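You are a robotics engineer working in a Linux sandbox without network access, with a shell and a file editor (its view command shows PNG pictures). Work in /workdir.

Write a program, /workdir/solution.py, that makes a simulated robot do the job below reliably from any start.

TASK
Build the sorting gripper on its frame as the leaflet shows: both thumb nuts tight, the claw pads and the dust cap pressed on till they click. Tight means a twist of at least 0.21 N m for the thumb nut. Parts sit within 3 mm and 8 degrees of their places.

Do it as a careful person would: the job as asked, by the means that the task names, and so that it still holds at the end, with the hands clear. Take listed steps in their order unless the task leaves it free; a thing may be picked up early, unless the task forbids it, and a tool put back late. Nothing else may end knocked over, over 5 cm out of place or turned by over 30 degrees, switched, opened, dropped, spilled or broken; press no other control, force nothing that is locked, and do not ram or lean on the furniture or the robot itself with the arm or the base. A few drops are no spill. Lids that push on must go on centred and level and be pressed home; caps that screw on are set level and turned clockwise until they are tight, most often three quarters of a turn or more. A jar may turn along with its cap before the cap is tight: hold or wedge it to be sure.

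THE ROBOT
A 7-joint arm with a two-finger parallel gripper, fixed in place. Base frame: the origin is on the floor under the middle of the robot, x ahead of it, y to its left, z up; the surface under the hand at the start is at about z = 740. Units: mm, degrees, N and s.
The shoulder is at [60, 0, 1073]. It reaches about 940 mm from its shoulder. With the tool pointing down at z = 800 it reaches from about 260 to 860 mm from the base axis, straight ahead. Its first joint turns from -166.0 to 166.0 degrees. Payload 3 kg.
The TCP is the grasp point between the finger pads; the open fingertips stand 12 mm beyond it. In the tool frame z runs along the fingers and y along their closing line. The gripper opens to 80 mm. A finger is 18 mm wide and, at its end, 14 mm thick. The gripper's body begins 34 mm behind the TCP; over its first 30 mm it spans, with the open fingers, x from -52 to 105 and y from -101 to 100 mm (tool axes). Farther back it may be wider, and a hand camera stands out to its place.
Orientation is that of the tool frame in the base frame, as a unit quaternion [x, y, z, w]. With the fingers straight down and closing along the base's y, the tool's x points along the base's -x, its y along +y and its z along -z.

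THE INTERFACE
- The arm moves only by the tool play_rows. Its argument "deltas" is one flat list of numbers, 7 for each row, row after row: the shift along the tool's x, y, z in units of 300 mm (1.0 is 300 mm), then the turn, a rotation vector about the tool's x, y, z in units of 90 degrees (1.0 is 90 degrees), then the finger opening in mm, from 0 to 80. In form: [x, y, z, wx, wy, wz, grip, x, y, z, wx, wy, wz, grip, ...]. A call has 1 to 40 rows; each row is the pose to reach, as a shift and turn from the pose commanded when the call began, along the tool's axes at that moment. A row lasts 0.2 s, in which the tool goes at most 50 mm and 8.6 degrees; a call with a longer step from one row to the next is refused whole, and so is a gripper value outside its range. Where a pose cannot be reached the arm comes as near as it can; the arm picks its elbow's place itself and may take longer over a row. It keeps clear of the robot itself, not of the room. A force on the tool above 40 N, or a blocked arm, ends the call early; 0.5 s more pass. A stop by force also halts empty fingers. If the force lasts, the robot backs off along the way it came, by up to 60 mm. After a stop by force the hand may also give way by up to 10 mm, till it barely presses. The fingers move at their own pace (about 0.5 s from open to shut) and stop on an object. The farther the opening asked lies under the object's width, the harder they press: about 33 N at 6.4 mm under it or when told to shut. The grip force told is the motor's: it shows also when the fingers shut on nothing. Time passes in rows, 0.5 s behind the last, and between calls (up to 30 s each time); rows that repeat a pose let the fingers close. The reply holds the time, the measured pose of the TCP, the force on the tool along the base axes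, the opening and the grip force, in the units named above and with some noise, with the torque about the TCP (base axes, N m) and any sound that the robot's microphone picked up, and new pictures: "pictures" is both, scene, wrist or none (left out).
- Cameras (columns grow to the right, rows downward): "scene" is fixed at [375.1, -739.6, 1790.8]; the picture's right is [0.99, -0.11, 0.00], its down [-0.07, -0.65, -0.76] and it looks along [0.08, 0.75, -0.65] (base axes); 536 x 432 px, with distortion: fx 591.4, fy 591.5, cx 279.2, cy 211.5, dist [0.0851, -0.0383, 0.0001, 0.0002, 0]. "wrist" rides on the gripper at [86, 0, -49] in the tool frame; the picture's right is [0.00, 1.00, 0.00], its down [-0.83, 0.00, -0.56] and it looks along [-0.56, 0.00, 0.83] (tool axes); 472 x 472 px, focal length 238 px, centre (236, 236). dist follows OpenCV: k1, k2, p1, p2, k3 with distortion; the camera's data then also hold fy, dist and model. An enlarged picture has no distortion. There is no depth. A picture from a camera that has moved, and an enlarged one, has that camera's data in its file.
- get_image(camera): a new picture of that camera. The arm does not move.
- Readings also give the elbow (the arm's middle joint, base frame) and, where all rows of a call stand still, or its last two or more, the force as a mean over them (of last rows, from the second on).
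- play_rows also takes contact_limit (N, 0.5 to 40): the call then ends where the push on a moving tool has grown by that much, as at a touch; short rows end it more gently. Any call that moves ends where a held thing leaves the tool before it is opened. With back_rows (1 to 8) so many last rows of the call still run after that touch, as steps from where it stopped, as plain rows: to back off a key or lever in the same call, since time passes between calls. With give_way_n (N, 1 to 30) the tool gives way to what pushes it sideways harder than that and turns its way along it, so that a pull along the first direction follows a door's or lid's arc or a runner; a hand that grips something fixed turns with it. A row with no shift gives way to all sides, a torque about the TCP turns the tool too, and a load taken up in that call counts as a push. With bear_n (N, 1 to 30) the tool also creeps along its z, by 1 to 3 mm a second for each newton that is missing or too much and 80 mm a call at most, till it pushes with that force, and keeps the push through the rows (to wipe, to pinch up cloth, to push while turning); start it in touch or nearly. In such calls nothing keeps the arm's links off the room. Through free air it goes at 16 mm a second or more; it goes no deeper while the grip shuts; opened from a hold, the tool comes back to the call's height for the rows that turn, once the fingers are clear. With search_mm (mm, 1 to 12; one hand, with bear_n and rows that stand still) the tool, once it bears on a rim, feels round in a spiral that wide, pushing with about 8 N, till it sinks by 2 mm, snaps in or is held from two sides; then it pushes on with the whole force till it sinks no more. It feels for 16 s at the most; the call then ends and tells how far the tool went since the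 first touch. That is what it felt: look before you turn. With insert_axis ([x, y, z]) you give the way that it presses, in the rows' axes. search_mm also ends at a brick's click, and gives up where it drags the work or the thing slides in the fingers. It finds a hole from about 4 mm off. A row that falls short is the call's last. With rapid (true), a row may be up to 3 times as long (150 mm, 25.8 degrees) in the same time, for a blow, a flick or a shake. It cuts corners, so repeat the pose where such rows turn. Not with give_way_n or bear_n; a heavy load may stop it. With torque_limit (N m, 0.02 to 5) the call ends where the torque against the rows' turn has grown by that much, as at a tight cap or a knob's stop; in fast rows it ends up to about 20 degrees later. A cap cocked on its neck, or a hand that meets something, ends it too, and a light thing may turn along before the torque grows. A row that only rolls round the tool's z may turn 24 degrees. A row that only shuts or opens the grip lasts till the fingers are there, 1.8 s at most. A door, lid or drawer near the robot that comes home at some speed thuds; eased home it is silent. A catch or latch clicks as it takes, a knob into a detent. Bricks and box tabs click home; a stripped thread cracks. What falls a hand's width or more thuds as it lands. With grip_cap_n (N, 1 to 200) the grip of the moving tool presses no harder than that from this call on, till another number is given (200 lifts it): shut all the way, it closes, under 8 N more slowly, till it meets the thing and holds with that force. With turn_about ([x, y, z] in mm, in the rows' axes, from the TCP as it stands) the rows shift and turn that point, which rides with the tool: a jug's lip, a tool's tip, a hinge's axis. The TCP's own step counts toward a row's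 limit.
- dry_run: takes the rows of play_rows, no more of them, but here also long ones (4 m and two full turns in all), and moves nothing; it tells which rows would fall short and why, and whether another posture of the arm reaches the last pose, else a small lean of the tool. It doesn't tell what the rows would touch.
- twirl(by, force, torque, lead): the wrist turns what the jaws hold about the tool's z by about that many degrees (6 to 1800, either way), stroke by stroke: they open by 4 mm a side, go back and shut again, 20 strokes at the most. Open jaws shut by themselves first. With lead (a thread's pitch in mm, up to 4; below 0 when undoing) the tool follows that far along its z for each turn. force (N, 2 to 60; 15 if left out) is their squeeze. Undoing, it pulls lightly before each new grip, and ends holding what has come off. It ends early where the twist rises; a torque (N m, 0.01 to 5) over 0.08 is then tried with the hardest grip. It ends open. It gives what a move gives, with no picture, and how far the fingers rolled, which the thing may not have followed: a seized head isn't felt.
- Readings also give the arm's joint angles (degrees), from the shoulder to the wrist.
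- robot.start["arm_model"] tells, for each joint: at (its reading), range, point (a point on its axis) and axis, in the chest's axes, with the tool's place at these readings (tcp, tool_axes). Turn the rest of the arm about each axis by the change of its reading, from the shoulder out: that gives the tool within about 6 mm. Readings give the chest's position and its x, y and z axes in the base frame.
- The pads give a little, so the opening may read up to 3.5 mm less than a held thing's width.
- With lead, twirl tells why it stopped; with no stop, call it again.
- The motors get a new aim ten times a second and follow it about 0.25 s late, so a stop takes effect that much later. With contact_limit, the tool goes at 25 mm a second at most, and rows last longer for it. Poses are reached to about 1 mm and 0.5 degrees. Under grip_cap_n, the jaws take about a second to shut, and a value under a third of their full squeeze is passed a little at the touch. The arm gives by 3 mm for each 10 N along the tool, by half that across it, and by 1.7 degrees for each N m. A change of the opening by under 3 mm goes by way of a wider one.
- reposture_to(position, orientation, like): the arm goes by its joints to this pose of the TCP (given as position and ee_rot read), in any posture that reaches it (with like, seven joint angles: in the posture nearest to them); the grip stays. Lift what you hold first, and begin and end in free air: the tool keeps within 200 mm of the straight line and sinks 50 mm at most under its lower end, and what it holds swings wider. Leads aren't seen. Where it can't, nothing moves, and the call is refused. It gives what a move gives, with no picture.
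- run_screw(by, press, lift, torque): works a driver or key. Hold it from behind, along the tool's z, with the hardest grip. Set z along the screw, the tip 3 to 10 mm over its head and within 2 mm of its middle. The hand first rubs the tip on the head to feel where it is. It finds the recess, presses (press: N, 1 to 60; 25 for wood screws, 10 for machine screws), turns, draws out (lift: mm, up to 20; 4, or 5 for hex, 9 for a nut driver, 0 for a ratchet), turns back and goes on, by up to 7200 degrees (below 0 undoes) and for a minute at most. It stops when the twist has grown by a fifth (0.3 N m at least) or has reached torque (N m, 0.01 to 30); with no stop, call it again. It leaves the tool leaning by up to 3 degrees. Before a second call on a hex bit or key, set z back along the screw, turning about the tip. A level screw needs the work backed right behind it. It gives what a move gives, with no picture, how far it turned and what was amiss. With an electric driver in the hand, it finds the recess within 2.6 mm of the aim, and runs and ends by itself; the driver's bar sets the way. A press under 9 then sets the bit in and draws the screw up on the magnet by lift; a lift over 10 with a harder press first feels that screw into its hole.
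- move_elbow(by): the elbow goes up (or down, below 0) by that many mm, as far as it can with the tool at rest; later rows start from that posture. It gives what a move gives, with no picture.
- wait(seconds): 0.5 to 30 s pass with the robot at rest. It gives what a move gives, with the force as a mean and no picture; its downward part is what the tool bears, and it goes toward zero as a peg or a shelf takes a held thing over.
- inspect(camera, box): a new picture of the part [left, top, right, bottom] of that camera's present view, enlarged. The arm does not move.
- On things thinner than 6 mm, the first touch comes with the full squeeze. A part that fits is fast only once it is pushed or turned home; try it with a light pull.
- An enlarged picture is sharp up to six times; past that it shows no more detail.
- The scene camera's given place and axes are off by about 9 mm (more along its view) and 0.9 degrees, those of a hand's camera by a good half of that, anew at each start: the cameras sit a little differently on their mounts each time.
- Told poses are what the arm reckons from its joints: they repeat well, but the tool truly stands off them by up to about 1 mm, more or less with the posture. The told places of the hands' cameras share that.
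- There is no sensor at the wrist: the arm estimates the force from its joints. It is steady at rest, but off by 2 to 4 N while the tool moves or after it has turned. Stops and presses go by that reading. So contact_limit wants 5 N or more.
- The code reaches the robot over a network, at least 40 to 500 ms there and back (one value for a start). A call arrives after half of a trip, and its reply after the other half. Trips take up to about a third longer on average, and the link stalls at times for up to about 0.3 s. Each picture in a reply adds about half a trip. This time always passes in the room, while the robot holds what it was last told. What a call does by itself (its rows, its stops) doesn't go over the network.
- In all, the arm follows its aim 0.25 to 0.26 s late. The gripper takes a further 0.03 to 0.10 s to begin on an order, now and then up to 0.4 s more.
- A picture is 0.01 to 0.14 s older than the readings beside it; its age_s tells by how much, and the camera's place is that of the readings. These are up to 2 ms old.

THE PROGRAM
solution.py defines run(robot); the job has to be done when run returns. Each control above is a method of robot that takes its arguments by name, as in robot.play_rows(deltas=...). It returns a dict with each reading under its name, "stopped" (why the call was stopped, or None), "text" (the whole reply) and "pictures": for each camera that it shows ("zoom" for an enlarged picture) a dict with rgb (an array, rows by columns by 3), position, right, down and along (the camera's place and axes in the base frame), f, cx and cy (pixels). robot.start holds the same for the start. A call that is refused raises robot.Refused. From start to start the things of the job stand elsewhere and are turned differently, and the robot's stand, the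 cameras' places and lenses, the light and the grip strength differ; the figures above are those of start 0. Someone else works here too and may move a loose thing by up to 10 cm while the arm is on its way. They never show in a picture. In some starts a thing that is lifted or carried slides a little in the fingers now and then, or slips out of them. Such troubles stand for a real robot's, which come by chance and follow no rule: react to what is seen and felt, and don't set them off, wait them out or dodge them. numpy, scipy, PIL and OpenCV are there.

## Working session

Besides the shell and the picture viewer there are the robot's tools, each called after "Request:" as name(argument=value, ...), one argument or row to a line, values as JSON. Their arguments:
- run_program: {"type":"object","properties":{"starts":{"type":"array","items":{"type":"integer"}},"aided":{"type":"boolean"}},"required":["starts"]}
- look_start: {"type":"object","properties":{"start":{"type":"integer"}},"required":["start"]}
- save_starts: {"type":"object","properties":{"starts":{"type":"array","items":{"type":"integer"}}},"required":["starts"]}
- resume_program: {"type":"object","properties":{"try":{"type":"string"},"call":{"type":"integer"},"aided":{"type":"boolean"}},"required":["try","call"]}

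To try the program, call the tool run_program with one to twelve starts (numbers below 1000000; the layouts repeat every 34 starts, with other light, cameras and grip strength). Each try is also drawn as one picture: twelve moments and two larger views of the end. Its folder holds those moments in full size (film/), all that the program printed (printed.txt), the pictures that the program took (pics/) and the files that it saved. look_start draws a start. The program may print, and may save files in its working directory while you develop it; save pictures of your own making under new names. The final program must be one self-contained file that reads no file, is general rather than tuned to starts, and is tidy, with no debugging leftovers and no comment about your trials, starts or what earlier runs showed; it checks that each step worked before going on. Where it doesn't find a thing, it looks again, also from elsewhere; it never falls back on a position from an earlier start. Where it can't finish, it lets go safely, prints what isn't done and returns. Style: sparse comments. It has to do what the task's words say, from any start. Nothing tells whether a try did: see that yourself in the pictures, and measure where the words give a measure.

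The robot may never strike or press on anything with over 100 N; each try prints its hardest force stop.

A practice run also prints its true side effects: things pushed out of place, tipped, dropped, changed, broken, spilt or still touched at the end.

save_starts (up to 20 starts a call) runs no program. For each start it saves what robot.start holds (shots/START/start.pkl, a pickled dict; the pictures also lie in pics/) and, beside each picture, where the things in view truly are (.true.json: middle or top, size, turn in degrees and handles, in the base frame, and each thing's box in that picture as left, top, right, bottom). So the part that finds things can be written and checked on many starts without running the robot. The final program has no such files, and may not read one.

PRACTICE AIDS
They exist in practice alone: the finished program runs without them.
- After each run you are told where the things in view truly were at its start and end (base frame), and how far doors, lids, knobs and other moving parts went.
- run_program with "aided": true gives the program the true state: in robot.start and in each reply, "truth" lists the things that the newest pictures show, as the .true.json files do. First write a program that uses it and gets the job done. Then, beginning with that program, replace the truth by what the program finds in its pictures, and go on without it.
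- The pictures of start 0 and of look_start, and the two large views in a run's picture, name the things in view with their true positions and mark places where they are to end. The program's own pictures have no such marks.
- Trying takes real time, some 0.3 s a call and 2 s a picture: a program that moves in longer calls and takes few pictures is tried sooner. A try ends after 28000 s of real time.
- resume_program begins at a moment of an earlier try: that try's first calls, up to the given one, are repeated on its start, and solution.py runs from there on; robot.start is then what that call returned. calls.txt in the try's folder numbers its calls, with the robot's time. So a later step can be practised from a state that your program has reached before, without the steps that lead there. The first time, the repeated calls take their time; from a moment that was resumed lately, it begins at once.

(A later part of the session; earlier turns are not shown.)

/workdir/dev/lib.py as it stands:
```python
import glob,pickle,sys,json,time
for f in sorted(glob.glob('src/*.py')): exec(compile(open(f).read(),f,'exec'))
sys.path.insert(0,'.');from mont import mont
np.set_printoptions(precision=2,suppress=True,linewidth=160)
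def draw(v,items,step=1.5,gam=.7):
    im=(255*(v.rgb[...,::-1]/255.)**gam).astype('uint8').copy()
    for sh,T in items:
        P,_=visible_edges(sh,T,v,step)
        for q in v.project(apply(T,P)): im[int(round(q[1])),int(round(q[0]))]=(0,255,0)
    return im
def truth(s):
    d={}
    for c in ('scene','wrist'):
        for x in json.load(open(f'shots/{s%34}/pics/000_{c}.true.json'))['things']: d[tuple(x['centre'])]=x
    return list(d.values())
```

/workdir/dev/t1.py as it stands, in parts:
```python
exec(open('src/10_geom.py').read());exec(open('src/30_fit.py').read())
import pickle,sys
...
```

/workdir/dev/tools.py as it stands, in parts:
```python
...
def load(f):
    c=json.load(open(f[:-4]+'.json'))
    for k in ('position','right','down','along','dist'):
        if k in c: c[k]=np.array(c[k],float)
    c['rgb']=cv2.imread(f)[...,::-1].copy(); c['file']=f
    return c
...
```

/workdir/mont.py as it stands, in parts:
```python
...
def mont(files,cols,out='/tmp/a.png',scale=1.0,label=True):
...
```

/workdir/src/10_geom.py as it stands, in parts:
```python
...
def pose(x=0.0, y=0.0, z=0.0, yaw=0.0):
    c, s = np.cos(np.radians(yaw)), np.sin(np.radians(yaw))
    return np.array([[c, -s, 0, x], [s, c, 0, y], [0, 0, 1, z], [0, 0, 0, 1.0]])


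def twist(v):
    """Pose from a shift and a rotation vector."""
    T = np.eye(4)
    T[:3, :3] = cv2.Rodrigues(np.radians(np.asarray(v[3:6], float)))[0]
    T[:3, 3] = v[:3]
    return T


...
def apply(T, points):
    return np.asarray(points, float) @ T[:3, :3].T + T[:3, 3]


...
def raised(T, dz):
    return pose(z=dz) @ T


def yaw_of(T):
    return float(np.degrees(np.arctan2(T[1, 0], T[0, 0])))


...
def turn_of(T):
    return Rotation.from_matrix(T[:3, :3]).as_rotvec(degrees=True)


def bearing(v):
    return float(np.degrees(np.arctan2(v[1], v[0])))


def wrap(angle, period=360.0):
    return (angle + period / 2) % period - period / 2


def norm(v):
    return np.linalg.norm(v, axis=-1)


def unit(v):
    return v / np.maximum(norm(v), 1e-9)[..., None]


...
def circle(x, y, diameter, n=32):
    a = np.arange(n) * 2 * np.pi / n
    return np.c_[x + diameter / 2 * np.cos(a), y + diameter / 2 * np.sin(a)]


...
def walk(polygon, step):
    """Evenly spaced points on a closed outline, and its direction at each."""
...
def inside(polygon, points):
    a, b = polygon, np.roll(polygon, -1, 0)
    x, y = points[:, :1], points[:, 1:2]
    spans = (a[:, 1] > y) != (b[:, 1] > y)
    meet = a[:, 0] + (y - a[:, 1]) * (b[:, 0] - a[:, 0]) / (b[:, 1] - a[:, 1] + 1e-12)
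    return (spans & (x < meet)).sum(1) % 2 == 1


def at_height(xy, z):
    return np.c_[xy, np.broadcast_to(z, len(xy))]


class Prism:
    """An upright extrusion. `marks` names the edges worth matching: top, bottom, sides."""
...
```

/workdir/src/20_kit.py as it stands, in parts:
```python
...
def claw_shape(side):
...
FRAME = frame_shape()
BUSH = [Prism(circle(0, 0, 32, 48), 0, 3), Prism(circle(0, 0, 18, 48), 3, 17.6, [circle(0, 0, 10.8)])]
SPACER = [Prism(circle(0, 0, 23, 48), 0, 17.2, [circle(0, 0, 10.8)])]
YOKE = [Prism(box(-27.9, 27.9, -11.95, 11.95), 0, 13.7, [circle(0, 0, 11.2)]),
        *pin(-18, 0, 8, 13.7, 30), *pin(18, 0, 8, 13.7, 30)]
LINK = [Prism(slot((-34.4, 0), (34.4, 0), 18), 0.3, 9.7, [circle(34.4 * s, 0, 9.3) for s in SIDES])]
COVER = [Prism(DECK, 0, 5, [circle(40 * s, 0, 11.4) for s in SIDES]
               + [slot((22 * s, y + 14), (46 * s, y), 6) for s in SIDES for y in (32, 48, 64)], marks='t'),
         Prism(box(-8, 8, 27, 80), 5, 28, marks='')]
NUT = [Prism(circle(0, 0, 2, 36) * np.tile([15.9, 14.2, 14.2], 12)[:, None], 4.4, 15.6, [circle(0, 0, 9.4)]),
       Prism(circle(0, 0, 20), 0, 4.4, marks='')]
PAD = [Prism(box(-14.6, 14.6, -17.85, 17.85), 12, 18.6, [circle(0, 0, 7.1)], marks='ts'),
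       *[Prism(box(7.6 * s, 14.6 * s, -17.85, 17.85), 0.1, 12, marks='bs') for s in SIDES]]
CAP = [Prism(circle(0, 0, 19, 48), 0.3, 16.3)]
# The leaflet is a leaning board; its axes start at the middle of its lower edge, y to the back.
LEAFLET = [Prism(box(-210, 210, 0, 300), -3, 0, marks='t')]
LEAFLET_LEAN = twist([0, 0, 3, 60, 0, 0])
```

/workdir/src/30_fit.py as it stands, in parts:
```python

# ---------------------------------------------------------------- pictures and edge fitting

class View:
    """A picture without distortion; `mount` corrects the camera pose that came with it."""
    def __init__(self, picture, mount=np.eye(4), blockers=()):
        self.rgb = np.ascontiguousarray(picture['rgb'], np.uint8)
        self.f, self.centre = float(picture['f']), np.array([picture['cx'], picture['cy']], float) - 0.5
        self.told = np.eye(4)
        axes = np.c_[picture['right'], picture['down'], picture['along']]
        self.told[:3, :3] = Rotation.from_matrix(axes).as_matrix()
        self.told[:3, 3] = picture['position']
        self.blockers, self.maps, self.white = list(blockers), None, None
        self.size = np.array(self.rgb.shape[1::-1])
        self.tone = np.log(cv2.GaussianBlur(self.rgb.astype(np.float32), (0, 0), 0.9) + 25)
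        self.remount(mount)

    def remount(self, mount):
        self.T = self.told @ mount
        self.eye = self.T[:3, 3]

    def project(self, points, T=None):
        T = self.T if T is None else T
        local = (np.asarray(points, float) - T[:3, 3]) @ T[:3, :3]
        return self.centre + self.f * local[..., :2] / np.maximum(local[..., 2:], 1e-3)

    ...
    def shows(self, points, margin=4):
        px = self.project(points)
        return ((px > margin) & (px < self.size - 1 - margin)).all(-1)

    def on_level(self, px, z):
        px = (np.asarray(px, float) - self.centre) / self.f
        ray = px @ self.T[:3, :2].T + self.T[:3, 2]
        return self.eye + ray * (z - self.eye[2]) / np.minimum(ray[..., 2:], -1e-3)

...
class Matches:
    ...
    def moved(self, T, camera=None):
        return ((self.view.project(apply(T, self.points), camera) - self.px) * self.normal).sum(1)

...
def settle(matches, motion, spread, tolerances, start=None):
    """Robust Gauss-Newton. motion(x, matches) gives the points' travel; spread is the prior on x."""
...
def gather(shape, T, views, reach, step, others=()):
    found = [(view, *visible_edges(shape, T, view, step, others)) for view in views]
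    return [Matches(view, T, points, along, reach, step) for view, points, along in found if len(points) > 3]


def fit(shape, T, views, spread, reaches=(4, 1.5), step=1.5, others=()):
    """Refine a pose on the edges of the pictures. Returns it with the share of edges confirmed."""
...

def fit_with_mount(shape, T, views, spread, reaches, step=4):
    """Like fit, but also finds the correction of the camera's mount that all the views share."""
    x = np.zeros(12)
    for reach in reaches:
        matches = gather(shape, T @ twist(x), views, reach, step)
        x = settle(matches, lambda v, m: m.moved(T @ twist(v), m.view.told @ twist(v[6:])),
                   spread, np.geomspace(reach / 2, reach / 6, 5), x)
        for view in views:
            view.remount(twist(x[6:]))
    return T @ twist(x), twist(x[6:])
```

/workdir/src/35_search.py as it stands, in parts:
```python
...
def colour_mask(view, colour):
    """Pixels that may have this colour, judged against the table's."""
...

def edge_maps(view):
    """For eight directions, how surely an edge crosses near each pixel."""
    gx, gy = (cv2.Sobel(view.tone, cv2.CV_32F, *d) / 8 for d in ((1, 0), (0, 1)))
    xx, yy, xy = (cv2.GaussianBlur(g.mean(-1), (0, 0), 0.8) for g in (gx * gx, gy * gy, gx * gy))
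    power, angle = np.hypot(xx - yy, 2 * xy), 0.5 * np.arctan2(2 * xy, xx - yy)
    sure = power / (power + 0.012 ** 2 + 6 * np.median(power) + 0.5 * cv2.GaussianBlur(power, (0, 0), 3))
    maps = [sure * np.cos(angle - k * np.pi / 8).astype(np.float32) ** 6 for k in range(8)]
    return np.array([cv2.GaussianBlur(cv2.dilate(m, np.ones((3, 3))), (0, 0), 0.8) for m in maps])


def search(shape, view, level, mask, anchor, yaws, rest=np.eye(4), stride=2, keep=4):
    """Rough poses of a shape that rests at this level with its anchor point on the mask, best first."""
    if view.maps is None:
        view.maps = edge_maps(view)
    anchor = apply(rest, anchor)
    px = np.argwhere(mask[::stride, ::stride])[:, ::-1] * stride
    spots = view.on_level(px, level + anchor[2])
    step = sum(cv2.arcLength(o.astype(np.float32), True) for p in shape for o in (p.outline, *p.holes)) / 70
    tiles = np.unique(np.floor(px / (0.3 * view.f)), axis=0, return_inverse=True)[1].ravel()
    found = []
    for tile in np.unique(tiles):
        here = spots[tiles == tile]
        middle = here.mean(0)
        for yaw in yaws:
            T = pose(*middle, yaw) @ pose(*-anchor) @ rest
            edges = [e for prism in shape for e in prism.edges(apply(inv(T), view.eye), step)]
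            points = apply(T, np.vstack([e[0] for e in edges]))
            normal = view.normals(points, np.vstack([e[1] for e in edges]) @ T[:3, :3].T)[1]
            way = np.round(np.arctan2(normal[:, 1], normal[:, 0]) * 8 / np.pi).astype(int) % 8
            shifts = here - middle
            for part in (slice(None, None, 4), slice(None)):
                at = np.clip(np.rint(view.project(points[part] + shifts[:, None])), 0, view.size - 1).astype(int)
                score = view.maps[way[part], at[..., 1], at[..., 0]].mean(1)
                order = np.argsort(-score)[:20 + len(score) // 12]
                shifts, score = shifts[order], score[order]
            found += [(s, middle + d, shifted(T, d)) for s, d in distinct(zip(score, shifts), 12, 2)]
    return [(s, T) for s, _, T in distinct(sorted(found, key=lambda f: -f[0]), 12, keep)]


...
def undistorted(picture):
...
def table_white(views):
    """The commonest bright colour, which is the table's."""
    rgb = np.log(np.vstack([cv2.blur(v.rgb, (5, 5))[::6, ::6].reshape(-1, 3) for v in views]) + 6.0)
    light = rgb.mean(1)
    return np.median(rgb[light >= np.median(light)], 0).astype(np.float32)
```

View /tmp/a.png

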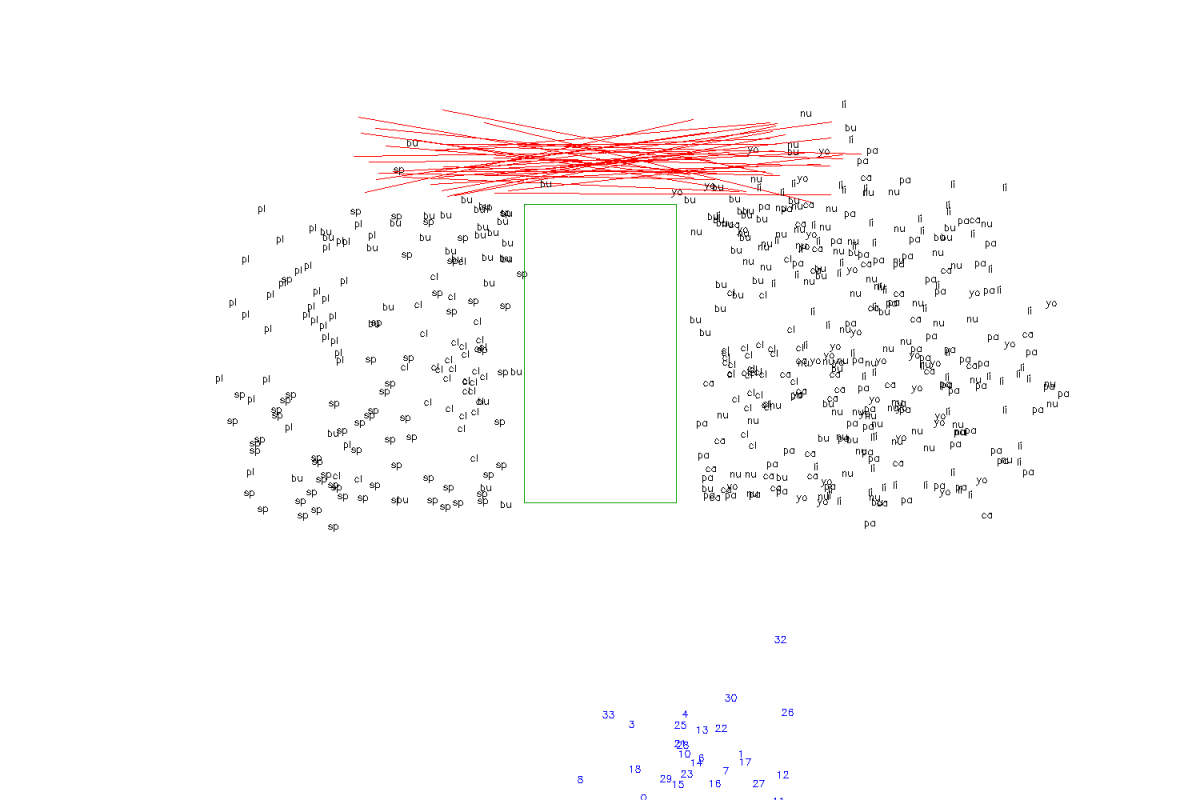

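```bash
cd /workdir; sed -i 's/box(-210, 210, 0, 300)/box(-210, 210, 0, 298)/; s/twist(\[0, 0, 3, 60, 0, 0\])/twist([0, 0, 8, 60, 0, 0])/' src/20_kit.py
cat > src/25_kinds.py <<'E'
LEAFLET_BULK = [Prism(box(-213, 213, -8, 303), -110, 1)]


class Grip:
    """Where the fingers hold a part: spot, fingertip height, width and the hand's headings, in its axes."""

    def __init__(self, x, y, tip, width, headings):
        self.x, self.y, self.tip, self.width, self.headings = x, y, tip, width, headings


class Kind:
    """`period` is the turn after which the part looks the same again; 0 for a round one."""

    def __init__(self, name, shape, count, colour, anchor, period, grips):
        self.name, self.shape, self.count, self.colour = name, shape, count, colour
        self.anchor, self.period, self.grips = np.array(anchor, float), period, grips
        self.skin = np.vstack([at_height(walk(p.outline, 4)[0], z) for p in shape for z in (p.z0, p.z1)])
        self.middle = (self.skin.min(0) + self.skin.max(0)) / 2
        self.radius = float(norm((self.skin - self.middle)[:, :2]).max())
        self.yaws = np.arange(0, period or 1, np.clip(200 / self.radius, 2.5, 10))
        self.face = np.vstack([at_height(xy + 2.0 * way[:, ::-1] * [-1, 1], shape[0].z1)
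                               for xy, way in [walk(shape[0].outline, 4)]])


ANY_WAY = tuple(range(0, 360, 10))
KINDS = {kind.name: kind for kind in [
    Kind('bush', BUSH, 2, 'brass', (0, 0, 3), 0, [Grip(0, 0, 8, 18, ANY_WAY)]),
    *[Kind(name, claw_shape(s), 1, 'orange', (12 * s, -25, 14), 360,
           [Grip(15 * s, -30.2, 4.5, 22.4, (90 + 26.4 * s, 270 + 26.4 * s))])
      for name, s in (('left claw', -1), ('right claw', 1))],
    Kind('yoke', YOKE, 1, 'grey', (0, 0, 13.7), 180, [Grip(0, 0, 6, 56, (90, 270))]),
    Kind('link', LINK, 2, 'blue', (0, 0, 10), 180, [Grip(0, 0, 2, 18, (0, 180))]),
    Kind('spacer', SPACER, 2, 'black', (0, 0, 12), 0, [Grip(0, 0, 4, 23, ANY_WAY)]),
    Kind('cover', COVER, 1, 'grey', (0, 53, 5), 360, [Grip(0, 50, 9, 16, (90, 270))]),
    Kind('nut', NUT, 2, 'brass', (9, 0, 15.6), 30, [Grip(0, 0, 3, 31, tuple(range(15, 360, 30)))]),
    Kind('pad', PAD, 2, 'black', (0, 0, 14), 180, [Grip(0, 0, 5, 29, (90, 270))]),
    Kind('cap', CAP, 1, 'red', (0, 0, 12), 0, [Grip(0, 0, 4, 19, ANY_WAY)]),
]}

E
cat > src/40_arm.py <<'E'

# ---------------------------------------------------------------- the hand and the arm

TABLE = 740.0
TIP = 12.0
SHOULDER = np.array([60.0, 0.0, 1073.0])
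DOWN = np.diag([-1.0, 1.0, -1.0, 1.0])
CAMERA = np.array([[0, -0.82682, -0.56246, 86], [1, 0, 0, 0], [0, -0.56246, 0.82682, -49], [0, 0, 0, 1]])


def tool_at(x, y, z, heading, lean=0.0, roll=0.0):
    """Fingers down, the camera looking towards `heading`; `lean` tips the fingers away from that."""
    return pose(x, y, z, heading) @ DOWN @ twist([0, 0, 0, roll, 0, 0]) @ twist([0, 0, 0, 0, lean, 0])


def heading_of(T):
    q = Rotation.from_matrix((T @ DOWN)[:3, :3]).as_quat()
    return float(np.degrees(2 * np.arctan2(q[2], q[3])))


def outward(point):
    return bearing(point[:2] - SHOULDER[:2])


def distance_out(point):
    return float(norm(point[:2] - SHOULDER[:2]))


def wrist_turn(T):
    """The hand's heading against the arm's, unwrapped over the last joint's range."""
    return wrap(heading_of(T) - outward(T[:3, 3]) - 45) + 45


def stretch_and_turn(T):
    """Shoulder-to-wrist distance and the last joint's turn, with the elbow up."""
    z = T[:3, 2]
    axis = T[:3, 3] - 207 * z - SHOULDER
    forearm = unit(axis * [1, 1, 0])
    for _ in range(3):
        offset = unit(forearm - (forearm @ z) * z)
        wrist = axis - 88 * offset
        d = norm(wrist)
        bend = np.arccos(np.clip((d * d + 392.8 ** 2 - 326.6 ** 2) / (2 * d * 392.8), -1, 1))
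        pitch = max(np.arcsin(wrist[2] / d) - bend - 0.212, -1.0, np.arcsin(z[2]) + 0.15)
        forearm = unit(wrist * [1, 1, 0]) * np.cos(pitch) + UP * np.sin(pitch)
    turn = np.degrees(np.arctan2(np.cross(offset, T[:3, 0]) @ z, -offset @ T[:3, 0]))
    return d, wrap(turn - 45) + 45


def in_reach(T, spare=0.0):
    stretch, turn = stretch_and_turn(T)
    return 204 + spare < stretch < 717.5 - spare and -113 + spare < turn < 203 - spare


def hand_shape(opening):
    shape = [Prism(box(-24, 24, -103, 103), -105, -34)]
    for s in SIDES:
        inner = opening / 2
        shape += [Prism(box(-9.5, 9.5, s * (inner - 0.3), s * (inner + 15)), -7, TIP + 0.5),
                  Prism(box(-11, 11, s * (inner + 8), s * (inner + 27)), -34, -7)]
    return shape


def slab(x0, x1, y0, y1, z, step):
    x, y = (np.linspace(a, b, int(abs(b - a) / step) + 2) for a, b in ((x0, x1), (y0, y1)))
    return at_height(np.stack(np.meshgrid(x, y), -1).reshape(-1, 2), z)


BODY_SKIN = np.vstack([slab(-21, 21, -101, 101, -34, 7), slab(-52, -30, -17, 17, -44, 9),
                       slab(70, 106, -20, 20, -46, 9), slab(70, 108, -20, 20, -80, 20),
                       *[at_height(walk(box(-32, 32, -104, 104), 20)[0], z) for z in (-65, -105)],
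                       *[at_height(circle(0, 0, 180, 24), z) for z in (-135, -200, -270)]])


def hand_skin(opening):
    fingers = [slab(-9, 9, s * opening / 2, s * (opening / 2 + np.interp(z, (-23, TIP), (26.5, 14))), z, 5)
               for s in SIDES for z in (TIP, 8, 3, -3, -10, -17, -25)]
    return np.vstack([BODY_SKIN, *fingers])


def clearance(points, solids, enough=20.0):
    """Least distance from the points to the solids, capped at `enough`."""
    least = enough
    for shape, T in solids:
        local = apply(inv(T), points)
        for prism in shape:
            low, high = np.r_[prism.outline.min(0), prism.z0], np.r_[prism.outline.max(0), prism.z1]
            near = local[((local > low - least) & (local < high + least)).all(1)]
            if len(near):
                side = np.roll(prism.outline, -1, 0) - prism.outline
                rel = near[:, None, :2] - prism.outline
                t = np.clip((rel * side).sum(-1) / np.maximum((side * side).sum(-1), 1e-9), 0, 1)
                flat = norm(rel - t[..., None] * side).min(1) * ~inside(prism.outline, near)
                upright = np.maximum(0, np.maximum(prism.z0 - near[:, 2], near[:, 2] - prism.z1))
                least = min(least, float(np.hypot(flat, upright).min()))
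    return least


def between(A, B, spacing=25.0):
    """Poses from A (left out) to B, turning the hand the way that its last joint can."""
    turns = wrist_turn(A), wrist_turn(B)
    leans = [turn_of(inv(tool_at(0, 0, 0, heading_of(T))) @ T) for T in (A, B)]
    n = int(max(norm(B[:3, 3] - A[:3, 3]) / spacing, abs(turns[1] - turns[0]) / 12, norm(leans[1] - leans[0]) / 6)) + 1
    path = []
    for t in np.arange(1, n) / n:
        p, turn, lean = (a + (b - a) * t for a, b in ((A[:3, 3], B[:3, 3]), turns, leans))
        path.append(tool_at(*p, outward(p) + turn) @ twist([0, 0, 0, *lean]))
    return path + [B]


class Arm:
    def __init__(self, robot):
        self.robot = robot
        self.heard = ''
        self.read(robot.start)
        self.opening = min(self.width, 80.0)

    def read(self, reply):
        self.reply = reply
        self.T = pose(*reply['position'])
        self.T[:3, :3] = Rotation.from_quat(reply['ee_rot']).as_matrix()
        self.width = float(reply['grip_width'])
        self.force = np.array(reply['contact_force'], float)
        self.stopped = reply['stopped']
        return reply

    def play(self, poses, **options):
        steps = [inv(self.T) @ T for T in poses]
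        rows = [np.r_[step[:3, 3] / 300, turn_of(step) / 90, self.opening] for step in steps]
        self.read(self.robot.play_rows(deltas=np.ravel(rows).tolist(), **options))
        return not self.stopped

    def follow(self, path, speed=220.0, **options):
        """Through the poses, easing in and out. False if something stopped the move."""
        path = [self.T, *path]
        legs = [inv(a) @ b for a, b in zip(path, path[1:])]
        legs = [np.r_[leg[:3, 3], turn_of(leg)] for leg in legs]
        ends = np.cumsum([0] + [max(norm(leg[:3]) / (0.2 * speed), norm(leg[3:]) / 7.8, 1e-6) for leg in legs])
        pace = np.ones(int(np.ceil(ends[-1])))
        if speed > 60:
            pace = np.r_[0.4, pace, 0.4]
        poses = []
        for at in np.cumsum(pace) * ends[-1] / pace.sum():
            i = min(np.searchsorted(ends, at), len(legs)) - 1
            poses.append(path[i] @ twist(legs[i] * (at - ends[i]) / (ends[i + 1] - ends[i])))
        while poses:
            n = 1
            while n < min(40, len(poses)) and norm(turn_of(inv(self.T) @ poses[n])) < 150:
                n += 1
            if not self.play(poses[:n], **options):
                return False
            poses = poses[n:]
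        return True

    def move(self, T, speed=220.0, **options):
        return self.follow(between(self.T, T), speed, **options)

    def settle_on(self, T, within=0.2):
        for _ in range(3):
            if norm(self.T[:3, 3] - T[:3, 3]) < within or not self.move(T, 50):
                break
        return not self.stopped

    def set_opening(self, opening, **options):
        self.opening = float(np.clip(opening, 0, 80))
        self.play([self.T] * 2, **options)

    def rest(self):
        self.read(self.robot.wait(seconds=0.5))

E
cat > src/50_bench.py <<'E'

# ---------------------------------------------------------------- what is known of the bench

class Setback(Exception):
    """A step did not work out; it may be tried again."""


ON_TABLE = (8, 8, 0.3, 0, 0, 10)


class Part:
    def __init__(self, kind, T, score=1.0):
        self.kind, self.T, self.score = kind, T, score

    @property
    def middle(self):
        return apply(self.T, self.kind.middle)

    @property
    def solid(self):
        return self.kind.shape, self.T

    @property
    def skin(self):
        return apply(self.T, self.kind.skin)

    def overlaps(self, other):
        if norm(self.middle - other.middle) > self.kind.radius + other.kind.radius:
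            return False
        return any(inside(a.kind.shape[0].outline, apply(inv(a.T) @ b.T, b.kind.face)).mean() > 0.12
                   for a, b in ((self, other), (other, self)))


def colour_share(kind, T, view):
    face = apply(T, kind.face)
    face = face[view.shows(face)]
    if len(face) < 0.6 * len(kind.face):
        return 0.0
    px = np.rint(view.project(face)).astype(int)
    return float(view.mask(kind.colour)[px[:, 1], px[:, 0]].mean())


def silhouettes(view, solids):
    mask = np.zeros(view.rgb.shape[:2], np.uint8)
    for shape, T in solids:
        for prism in shape:
            outline = prism.outline if len(prism.outline) > 8 else np.vstack([prism.outline, walk(prism.outline, 15)[0]])
            corners = apply(T, np.vstack([at_height(outline, z) for z in (prism.z0, prism.z1)]))
            corners = corners[(corners - view.eye) @ view.T[:3, 2] > 8]
            if len(corners) > 2:
                cv2.fillConvexPoly(mask, cv2.convexHull(np.rint(view.project(corners)).astype(np.int32)), 1)
    return mask > 0


def detect(view, kinds, allowed):
    """The parts of these kinds that lie on the table within the allowed pixels."""
    found = []
    for kind in kinds:
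        mask = view.mask(kind.colour) & allowed
        if kind.colour == 'grey':
            n = int(np.clip(0.8 * kind.radius * view.f / (view.eye[2] - TABLE), 9, 151))
            mask &= cv2.blur(view.edge_maps().max(0), (n, n)) > 0.2
        for rough, T in search(kind.shape, view, TABLE, mask, kind.anchor, kind.yaws, keep=kind.count + 3):
            if rough > 0.3:
                T, score = fit(kind.shape, T, [view], ON_TABLE, (5, 2.5), kind.radius / 25 + 0.8)
                if score > 0.45 and colour_share(kind, T, view) > 0.5:
                    found.append(Part(kind, T, score))
    return found


def likeliest(parts):
    """Of overlapping finds the best one, and no more of a kind than the kit has."""
    kept = []
    for part in sorted(parts, key=lambda p: -p.score - 0.002 * p.kind.radius):
        if sum(p.kind is part.kind for p in kept) < part.kind.count and not any(part.overlaps(p) for p in kept):
            kept.append(part)
    return kept


class Bench:
    """The frame, the leaflet and the parts, as the cameras found them, and the ways between them."""

    def __init__(self, robot):
        self.robot, self.arm = robot, Arm(robot)
        self.mount = np.eye(4)
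        self.frame = self.leaflet = self.white = None
        self.loose, self.fitted = [], {}
        self.held = None

    def solids(self, but=None):
        fixed = [(FRAME, self.frame), (LEAFLET_BULK, self.leaflet)]
        return fixed + [p.solid for p in [*self.loose, *self.fitted.values()] if p is not but]

    def carried(self):
        return [(self.held.kind.shape, self.arm.T @ self.held.T)] if self.held else []

    # ---- moving

    def route(self, goal):
        start = self.arm.T
        skin = hand_skin(max(self.arm.width, self.arm.opening))[::2]
        if self.held:
            skin = np.vstack([skin, self.held.skin])
        solids = self.solids()
        needed = min(clearance(apply(T, skin), solids, 13) for T in (start, goal)) - 1
        for rise in (0, 25, 50, 80, 120, 200, 280):
            for pull in (0, 80, 160, 260):
                level = min(max(start[2, 3], goal[2, 3]) + rise, TABLE + 400)
                stops = [T.copy() for T in (start, *between(start, goal, 150)[:-1], goal)]
                for T in stops:
                    out = distance_out(T[:3, 3])
                    T[:2, 3] += unit(T[:2, 3] - SHOULDER[:2]) * (max(out - pull, min(out, 330) if T is stops[0] or T is stops[-1] else 330) - out)
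                    T[2, 3] = level if rise else T[2, 3]
                path = [T for a, b in zip([start, *stops], [*stops, goal]) for T in between(a, b, 15)]
                if all(in_reach(T, -2) for T in path[2:]) and all(
                        clearance(apply(T, skin), solids, 13) >= needed for T in path):
                    return path
        raise Setback('no clear way for the hand')

    def travel(self, goal, speed=220.0):
        if not self.arm.follow(self.route(goal), speed):
            raise Setback(f'stopped on the way ({self.arm.stopped})')
        self.arm.rest()

    def over_frame(self, x, y, z, heading):
        """A tool pose in the frame's axes, drawn in to where the arm reaches."""
        T = self.frame @ tool_at(x, y, z, heading)
        for _ in range(60):
            if in_reach(T, 8):
                break
            T[:2, 3] += unit(T[:2, 3] - SHOULDER[:2]) * 10 * np.sign(500 - distance_out(T[:3, 3]))
        return T

    # ---- looking

    def wrist_view(self, picture):
        axes = np.c_[picture['right'], picture['down'], picture['along']]
        self.arm.T[:3, :3] = Rotation.from_matrix(axes @ CAMERA[:3, :3].T).as_matrix()
        hand = hand_shape(self.arm.width), self.arm.T.copy()
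        view = View({**picture, 'position': apply(self.arm.T, CAMERA[:3, 3])}, self.mount, [hand])
        view.white = self.white
        return view

    def wide(self):
        return self.wrist_view(self.robot.get_image(camera='wrist')['pictures']['wrist'])

    def enlarged(self, middle, half):
        size = len(self.robot.start['pictures']['wrist']['rgb'])
        half = int(np.clip(half, size / 12, size / 2))
        x, y = np.clip(np.rint(middle), half, size - half).astype(int).tolist()
        return self.robot.inspect(camera='wrist', box=[x - half, y - half, x + half, y + half])['pictures']['zoom']

    def close_up(self, points, margin=8):
        """An enlarged wrist picture that just holds these points."""
        lens = self.robot.start['pictures']['wrist']
        local = apply(inv(self.arm.T @ CAMERA @ self.mount), points)
        px = local[:, :2] / np.maximum(local[:, 2:], 5) * lens['f'] + [lens['cx'], lens['cy']]
        px = np.clip(px, 0, len(lens['rgb']))
        half = np.ptp(px, axis=0).max() / 2 + margin
        if half > 0.42 * len(lens['rgb']):
            return self.wide()
        return self.wrist_view(self.enlarged((px.min(0) + px.max(0)) / 2, half))

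    def mosaic(self):
        """The wrist picture at twice the resolution, pieced together from enlargements."""
        picture = self.robot.get_image(camera='wrist')['pictures']['wrist']
        size = len(picture['rgb'])
        whole = {**picture, **{key: 2 * picture[key] for key in ('f', 'cx', 'cy')}}
        whole['rgb'] = cv2.resize(np.ascontiguousarray(picture['rgb']), None, fx=2, fy=2, interpolation=cv2.INTER_CUBIC)
        for middle in ((0.25, 0.7), (0.75, 0.7), (0.25, 0.25), (0.75, 0.25)):
            piece = self.enlarged(np.multiply(middle, size), size / 4 + 2)
            k = whole['f'] / piece['f']
            place = np.array([[k, 0, whole['cx'] - 0.5 - k * (piece['cx'] - 0.5)],
                              [0, k, whole['cy'] - 0.5 - k * (piece['cy'] - 0.5)]])
            cv2.warpAffine(np.ascontiguousarray(piece['rgb']), place, (2 * size, 2 * size), whole['rgb'],
                           cv2.INTER_LINEAR, cv2.BORDER_TRANSPARENT)
        return self.wrist_view(whole)

    def table_pixels(self, view, centre=None, radius=0.0):
        """The pixels that show bare table or loose parts, optionally only around a spot."""
        px = np.stack(np.meshgrid(*map(np.arange, view.size)), -1)
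        spots = view.on_level(px, TABLE + 10)
        local = apply(inv(self.frame), spots)
        allowed = (np.abs(local[..., 0]) < 720) & (local[..., 1] > -290) & (local[..., 1] < 520)
        allowed &= norm(spots - view.eye) < 2.3 * (view.eye[2] - TABLE)
        if centre is not None:
            allowed &= norm((spots - centre)[..., :2]) < radius
        return allowed & ~silhouettes(view, [(FRAME, self.frame), (LEAFLET, self.leaflet), *view.blockers])

    def find_frame_in(self, picture):
        view = View(undistorted(picture))
        view.white = table_white([view])
        slate = cv2.erode(view.mask('slate').astype(np.uint8), np.ones((7, 7))) > 0
        fits = [fit(FRAME, T, [view], (20, 20, 15, 0, 0, 5), (12, 6), 5)
                for _, T in search(FRAME, view, TABLE, slate, (0, -70, 6), range(0, 360, 3), keep=2)]
        T, score = max(fits, key=lambda f: f[1], default=(None, 0))
        if score < 0.5:
            return False
        self.frame = raised(T, TABLE - T[2, 3])
        behind = apply(inv(T), view.on_level(np.stack(np.meshgrid(*map(np.arange, view.size)), -1), T[2, 3]))
        behind = (np.abs(behind[..., 0]) < 300) & (np.abs(behind[..., 1] - 300) < 130)
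        fits = [fit(LEAFLET, L, [view], (10, 10, 3, 0.3, 3, 3), (12, 6), 5) for _, L in
                search(LEAFLET, view, T[2, 3], behind, (0, 0, 0), yaw_of(T) + np.arange(-36, 36, 1.5), LEAFLET_LEAN, keep=2)]
        L, score = max(fits, key=lambda f: f[1], default=(None, 0))
        if score > 0.6:
            self.leaflet = self.frame @ inv(T) @ L
        return score > 0.6

    def find_frame(self):
        if self.find_frame_in(self.robot.start['pictures']['scene']):
            return
        for way in outward(self.arm.T[:3, 3]) * 0.3 + np.array([0, 45, 90, -45, -90]):
            self.arm.move(tool_at(*apply(pose(*SHOULDER[:2], TABLE + 400, way), (400, 0, 0)), way))
            if any(self.find_frame_in(self.robot.get_image(camera=c)['pictures'][c]) for c in ('scene', 'wrist')):
                return
        raise Setback('the frame and the leaflet were not found')

    def calibrate(self):
        """Views of the frame from three sides give both its place and how the wrist camera sits."""
        leaflet = inv(self.frame) @ self.leaflet
        self.travel(self.over_frame(0, -70, 260, 90))
        views = [self.wide()]
        near = silhouettes(views[0], [([Prism(circle(0, -70, 160), 5, 6)], self.frame)])
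        found = search(FRAME, views[0], TABLE, near, (0, -70, 6), yaw_of(self.frame) + np.arange(-4.5, 5, 1.5))
        T, score = max((fit(FRAME, T, views, (15, 15, 15, 1, 1, 3), (12, 6, 3), 4) for _, T in found), key=lambda f: f[1])
        self.frame = pose(*T[:2, 3], TABLE, yaw_of(T))
        self.leaflet = self.frame @ leaflet
        self.mount = inv(views[0].told) @ self.frame @ inv(T) @ views[0].T
        views[0].remount(self.mount)
        ahead = outward(self.frame[:3, 3]) - yaw_of(self.frame)
        for heading, height in ((ahead + 100, 170), (ahead + 10, 135), (ahead - 80, 170)):
            self.travel(self.over_frame(0, 0, height, heading))
            views += [self.wide(), self.close_up(apply(self.frame, at_height(box(-50, 50, -18, 105), 30)))]
        self.frame, self.mount = fit_with_mount(FRAME, self.frame, self.mount, views, (14, 10, 6, 3, 1.5))
        self.leaflet = self.frame @ leaflet
        score = fit(FRAME, self.frame, views, (0.01,) * 6, (1.5,), 4)[1]
        debug('calibrated', score, self.frame[:3, 3], yaw_of(self.frame), self.mount[:3, 3], turn_of(self.mount))
        if score < 0.55:
            self.mount = np.eye(4)
            raise Setback('the wrist camera could not be calibrated on the frame')

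    def survey_from(self, x, y, z, heading):
        self.travel(self.over_frame(x, y, z, heading))
        view = self.mosaic()
        allowed = self.table_pixels(view)
        if self.white is None:
            bare = self.table_pixels(view, apply(self.frame, (x, 0, 0)), 170)
            view.white = self.white = np.log(np.median(view.rgb[bare], 0) + 6).astype(np.float32)
        debug_keep('survey', view, self.frame, self.leaflet)
        self.loose = likeliest(self.loose + detect(view, KINDS.values(), allowed))

E
python3 - <<'E'
s=open('src/30_fit.py').read()
s=s[:s.index('def fit_with_mount')]+'''def fit_with_mount(shape, T, mount, views, reaches, step=3):
    """Like fit for a shape on the table, but also refines the camera mount that the views share."""
    x, spread = np.zeros(12), (15, 15, 0, 0, 0, 3, 10, 10, 15, 1.5, 1.5, 1.5)
    for reach in reaches:
        matches = gather(shape, T @ twist(x), views, reach, step)
        x = settle(matches, lambda v, m: m.moved(T @ twist(v), m.view.told @ mount @ twist(v[6:])),
                   spread, np.geomspace(reach / 2, reach / 6, 6), x)
        for view in views:
            view.remount(mount @ twist(x[6:]))
    return T @ twist(x), mount @ twist(x[6:])

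'''
s=s.replace("self.blockers, self.maps, self.white = list(blockers), None, None","self.blockers, self.white = list(blockers), None\n        self.masks, self.maps = {}, None")
s=s.replace("    def project(self","""    def mask(self, colour):
        if colour not in self.masks:
            self.masks[colour] = colour_mask(self, colour)
        return self.masks[colour]

    def edge_maps(self):
        if self.maps is None:
            self.maps = edge_maps(self.tone)
        return self.maps

    def project(self""")
open('src/30_fit.py','w').write(s)
s=open('src/35_search.py').read()
s=s.replace("def edge_maps(view)","def edge_maps(tone)").replace("Sobel(view.tone","Sobel(tone").replace("""    if view.maps is None:
        view.maps = edge_maps(view)
""","    maps = view.edge_maps()\n").replace("view.maps[way","maps[way")
open('src/35_search.py','w').write(s)
E
cat > dev/dbg.py <<'E'

import pickle, time
np.set_printoptions(precision=2, suppress=True, linewidth=200)
KEPT = [0]
def debug(*a):
    print(*[round(x, 2) if isinstance(x, float) else x for x in a], flush=True)
def debug_keep(name, view, *extra):
    KEPT[0] += 1
    pic = dict(rgb=cv2.imencode('.png', view.rgb)[1], f=view.f, cx=view.centre[0] + .5, cy=view.centre[1] + .5, position=view.T[:3, 3], right=view.T[:3, 0], down=view.T[:3, 1], along=view.T[:3, 2])
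    hand = [(2 * (abs(s[1].outline[:, 1]).min() + .3), T) for s, T in view.blockers[:1]]
    pickle.dump((pic, view.white, hand, extra), open(f'k{KEPT[0]:03d}_{name}.pkl', 'wb'))
E
cat >> dev/lib.py <<'E'
def debug(*a): print(*[round(x, 2) if isinstance(x, float) else x for x in a])
def debug_keep(*a): pass
def kept(f):
    pic,white,hand,extra=pickle.load(open(f,'rb'));pic['rgb']=cv2.imdecode(pic['rgb'],1)
    v=View(pic,blockers=[(hand_shape(w),T) for w,T in hand]);v.white=white
    return (v,*extra)
E
cat > dev/m1.py <<'E'
def run(robot):
    b=Bench(robot);t=time.time()
    b.find_frame();debug(time.time()-t);b.calibrate();debug(time.time()-t)
    for x in (340,-320): b.survey_from(x,-95,330,90);debug(time.time()-t)
    debug(len(b.loose),[(p.kind.name,round(p.score,2)) for p in b.loose])
E
cat src/*.py dev/dbg.py dev/m1.py > solution.py
```

```text
(no output)
```

Request:
run_program(
  starts=[1,6],
  aided=true,
)

```text
start 1: the program ran to its end; ended at 67 s after 29 calls; force stops 0; side effects: none; picture: runs/008_start1/film.png
truly, at the start (base frame, mm): flanged bush middle [737.0, 322.0, 749.0], turned 34.0 degrees; left claw middle [539.0, 373.0, 755.0], turned -95.0 degrees; drive link middle [772.0, -75.0, 745.0], turned -56.0 degrees; post spacer middle [436.0, 472.0, 749.0], turned -85.0 degrees; flanged bush middle [375.0, -178.0, 749.0], turned -100.0 degrees; right claw middle [536.0, -15.0, 755.0], turned 86.0 degrees; drive link middle [647.0, -256.0, 745.0], turned 90.0 degrees; post spacer middle [382.0, 528.0, 749.0], turned 25.0 degrees; drive yoke middle [376.0, -111.0, 755.0], turned -28.0 degrees; cover plate middle [590.0, 514.0, 754.0], turned 170.0 degrees; claw pad middle [553.0, -153.0, 749.0], turned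 -134.0 degrees; thumb nut middle [457.0, -134.0, 748.0], turned -99.0 degrees; claw pad middle [815.0, -169.0, 749.0], turned -167.0 degrees; thumb nut middle [600.0, -253.0, 748.0], turned 48.0 degrees; dust cap middle [691.0, -102.0, 748.0], turned 152.0 degrees
truly, at the end (base frame, mm): flanged bush middle [737.0, 322.0, 749.0], turned 34.0 degrees; left claw middle [539.0, 373.0, 755.0], turned -95.0 degrees; drive link middle [772.0, -75.0, 745.0], turned -56.0 degrees; post spacer middle [436.0, 472.0, 749.0], turned -85.0 degrees; flanged bush middle [375.0, -178.0, 749.0], turned -100.0 degrees; right claw middle [536.0, -15.0, 755.0], turned 86.0 degrees; drive link middle [647.0, -256.0, 745.0], turned 90.0 degrees; post spacer middle [382.0, 528.0, 749.0], turned 25.0 degrees; drive yoke middle [376.0, -111.0, 755.0], turned -28.0 degrees; cover plate middle [590.0, 514.0, 754.0], turned 170.0 degrees; claw pad middle [553.0, -153.0, 749.0], turned -134.0 degrees; thumb nut middle [457.0, -134.0, 748.0], turned -99.0 degrees; claw pad middle [815.0, -169.0, 749.0], turned -167.0 degrees; thumb nut middle [600.0, -253.0, 748.0], turned 48.0 degrees; dust cap middle [691.0, -102.0, 748.0], turned 152.0 degrees
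4.01
calibrated 0.77 [555.64 150.3  740.  ] -89.77 [-2.08 -1.03 -1.92] [ 0.22  0.05 -0.34]
31.9
81.91
142.28
15 [('left claw', 0.8), ('right claw', 0.78), ('cover', 0.76), ('cap', 0.86), ('link', 0.68), ('nut', 0.71), ('spacer', 0.72), ('yoke', 0.68), ('pad', 0.69), ('link', 0.65), ('nut', 0.7), ('pad', 0.64), ('bush', 0.65), ('bush', 0.61), ('spacer', 0.56)]

start 6: the program ran to its end; ended at 70 s after 29 calls; force stops 0; side effects: none; picture: runs/008_start6/film.png
truly, at the start (base frame, mm): flanged bush middle [840.0, 356.0, 749.0], turned 120.0 degrees; left claw middle [560.0, 369.0, 755.0], turned 97.0 degrees; drive link middle [460.0, -219.0, 745.0], turned 41.0 degrees; post spacer middle [469.0, 560.0, 749.0], turned -2.0 degrees; flanged bush middle [546.0, -169.0, 749.0], turned -18.0 degrees; right claw middle [511.0, -44.0, 755.0], turned -108.0 degrees; drive link middle [708.0, -101.0, 745.0], turned -3.0 degrees; post spacer middle [529.0, 514.0, 749.0], turned -167.0 degrees; drive yoke middle [771.0, 25.0, 755.0], turned 151.0 degrees; cover plate middle [646.0, 582.0, 754.0], turned 101.0 degrees; claw pad middle [640.0, -361.0, 749.0], turned 125.0 degrees; thumb nut middle [730.0, -36.0, 748.0], turned -3.0 degrees; claw pad middle [464.0, -320.0, 749.0], turned -173.0 degrees; thumb nut middle [705.0, -192.0, 748.0], turned -28.0 degrees; dust cap middle [541.0, -285.0, 748.0], turned -108.0 degrees
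truly, at the end (base frame, mm): flanged bush middle [840.0, 356.0, 749.0], turned 120.0 degrees; left claw middle [560.0, 369.0, 755.0], turned 97.0 degrees; drive link middle [460.0, -219.0, 745.0], turned 41.0 degrees; post spacer middle [469.0, 560.0, 749.0], turned -2.0 degrees; flanged bush middle [546.0, -169.0, 749.0], turned -18.0 degrees; right claw middle [511.0, -44.0, 755.0], turned -108.0 degrees; drive link middle [708.0, -101.0, 745.0], turned -3.0 degrees; post spacer middle [529.0, 514.0, 749.0], turned -167.0 degrees; drive yoke middle [771.0, 25.0, 755.0], turned 151.0 degrees; cover plate middle [646.0, 582.0, 754.0], turned 101.0 degrees; claw pad middle [640.0, -361.0, 749.0], turned 125.0 degrees; thumb nut middle [730.0, -36.0, 748.0], turned -3.0 degrees; claw pad middle [464.0, -320.0, 749.0], turned -173.0 degrees; thumb nut middle [705.0, -192.0, 748.0], turned -28.0 degrees; dust cap middle [541.0, -285.0, 748.0], turned -108.0 degrees
3.89
calibrated 0.7 [605.42 150.51 740.  ] -89.75 [0.62 3.4  5.84] [0.03 0.2  0.13]
34.97
94.38
160.75
15 [('left claw', 0.69), ('right claw', 0.67), ('cap', 0.85), ('link', 0.69), ('cover', 0.59), ('spacer', 0.73), ('pad', 0.7), ('link', 0.65), ('spacer', 0.71), ('nut', 0.67), ('bush', 0.66), ('pad', 0.65), ('yoke', 0.62), ('nut', 0.61), ('bush', 0.57)]
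```

```bash
cd /workdir; cat > dev/t9.py <<'E'
exec(open('dev/lib.py').read())
ims=[]
for D in sys.argv[1:]:
    s=int(D.split('start')[1]);loose=[];al=[];vs=[];t=time.time()
    for f in sorted(glob.glob(D+'/k*survey.pkl'))[:2]:
        v,F,Lf=kept(f);b=Bench.__new__(Bench);b.frame,b.leaflet=F,Lf;b.fitted={}
        al+=detect(v,KINDS.values(),b.table_pixels(v));vs.append(v)
    loose=likeliest(al);print(D,time.time()-t)
    for p in al:
        e=min([norm(p.middle[:2]-x['centre'][:2]) for x in truth(s) if p.kind.name in x['name']])
        print(p.kind.name,round(p.score,2),round(e,1),'' if p in loose else '(dropped)',end='; ')
    print()
    ims+=[draw(v,[p.solid for p in loose]+[(LEAFLET,Lf)])[:760] for v in vs]
mont(ims[-2:],2)
E
python3 dev/t9.py runs/008_start1 runs/008_start6
```

```text
runs/008_start1 61.398781061172485
bush 0.61 0.8 ; right claw 0.78 0.3 ; yoke 0.68 1.1 ; yoke 0.48 685.2 (dropped); link 0.65 1.1 ; link 0.68 1.2 ; nut 0.7 0.4 ; nut 0.71 0.4 ; nut 0.46 92.9 (dropped); pad 0.69 1.5 ; pad 0.64 0.4 ; cap 0.86 0.6 ; bush 0.65 2.3 ; left claw 0.8 1.6 ; yoke 0.47 783.7 (dropped); spacer 0.72 0.8 ; spacer 0.56 0.4 ; cover 0.76 1.1 ; 
runs/008_start6 79.27655005455017
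bush 0.66 1.2 ; right claw 0.67 1.1 ; yoke 0.62 0.7 ; link 0.65 1.3 ; link 0.69 0.6 ; nut 0.67 0.8 ; nut 0.61 0.7 ; nut 0.45 162.9 (dropped); pad 0.65 2.2 ; pad 0.7 1.9 ; cap 0.85 1.4 ; bush 0.57 1.9 ; left claw 0.69 0.5 ; yoke 0.56 3.4 (dropped); spacer 0.73 0.6 ; spacer 0.71 0.7 ; cover 0.59 2.1 ; 
```

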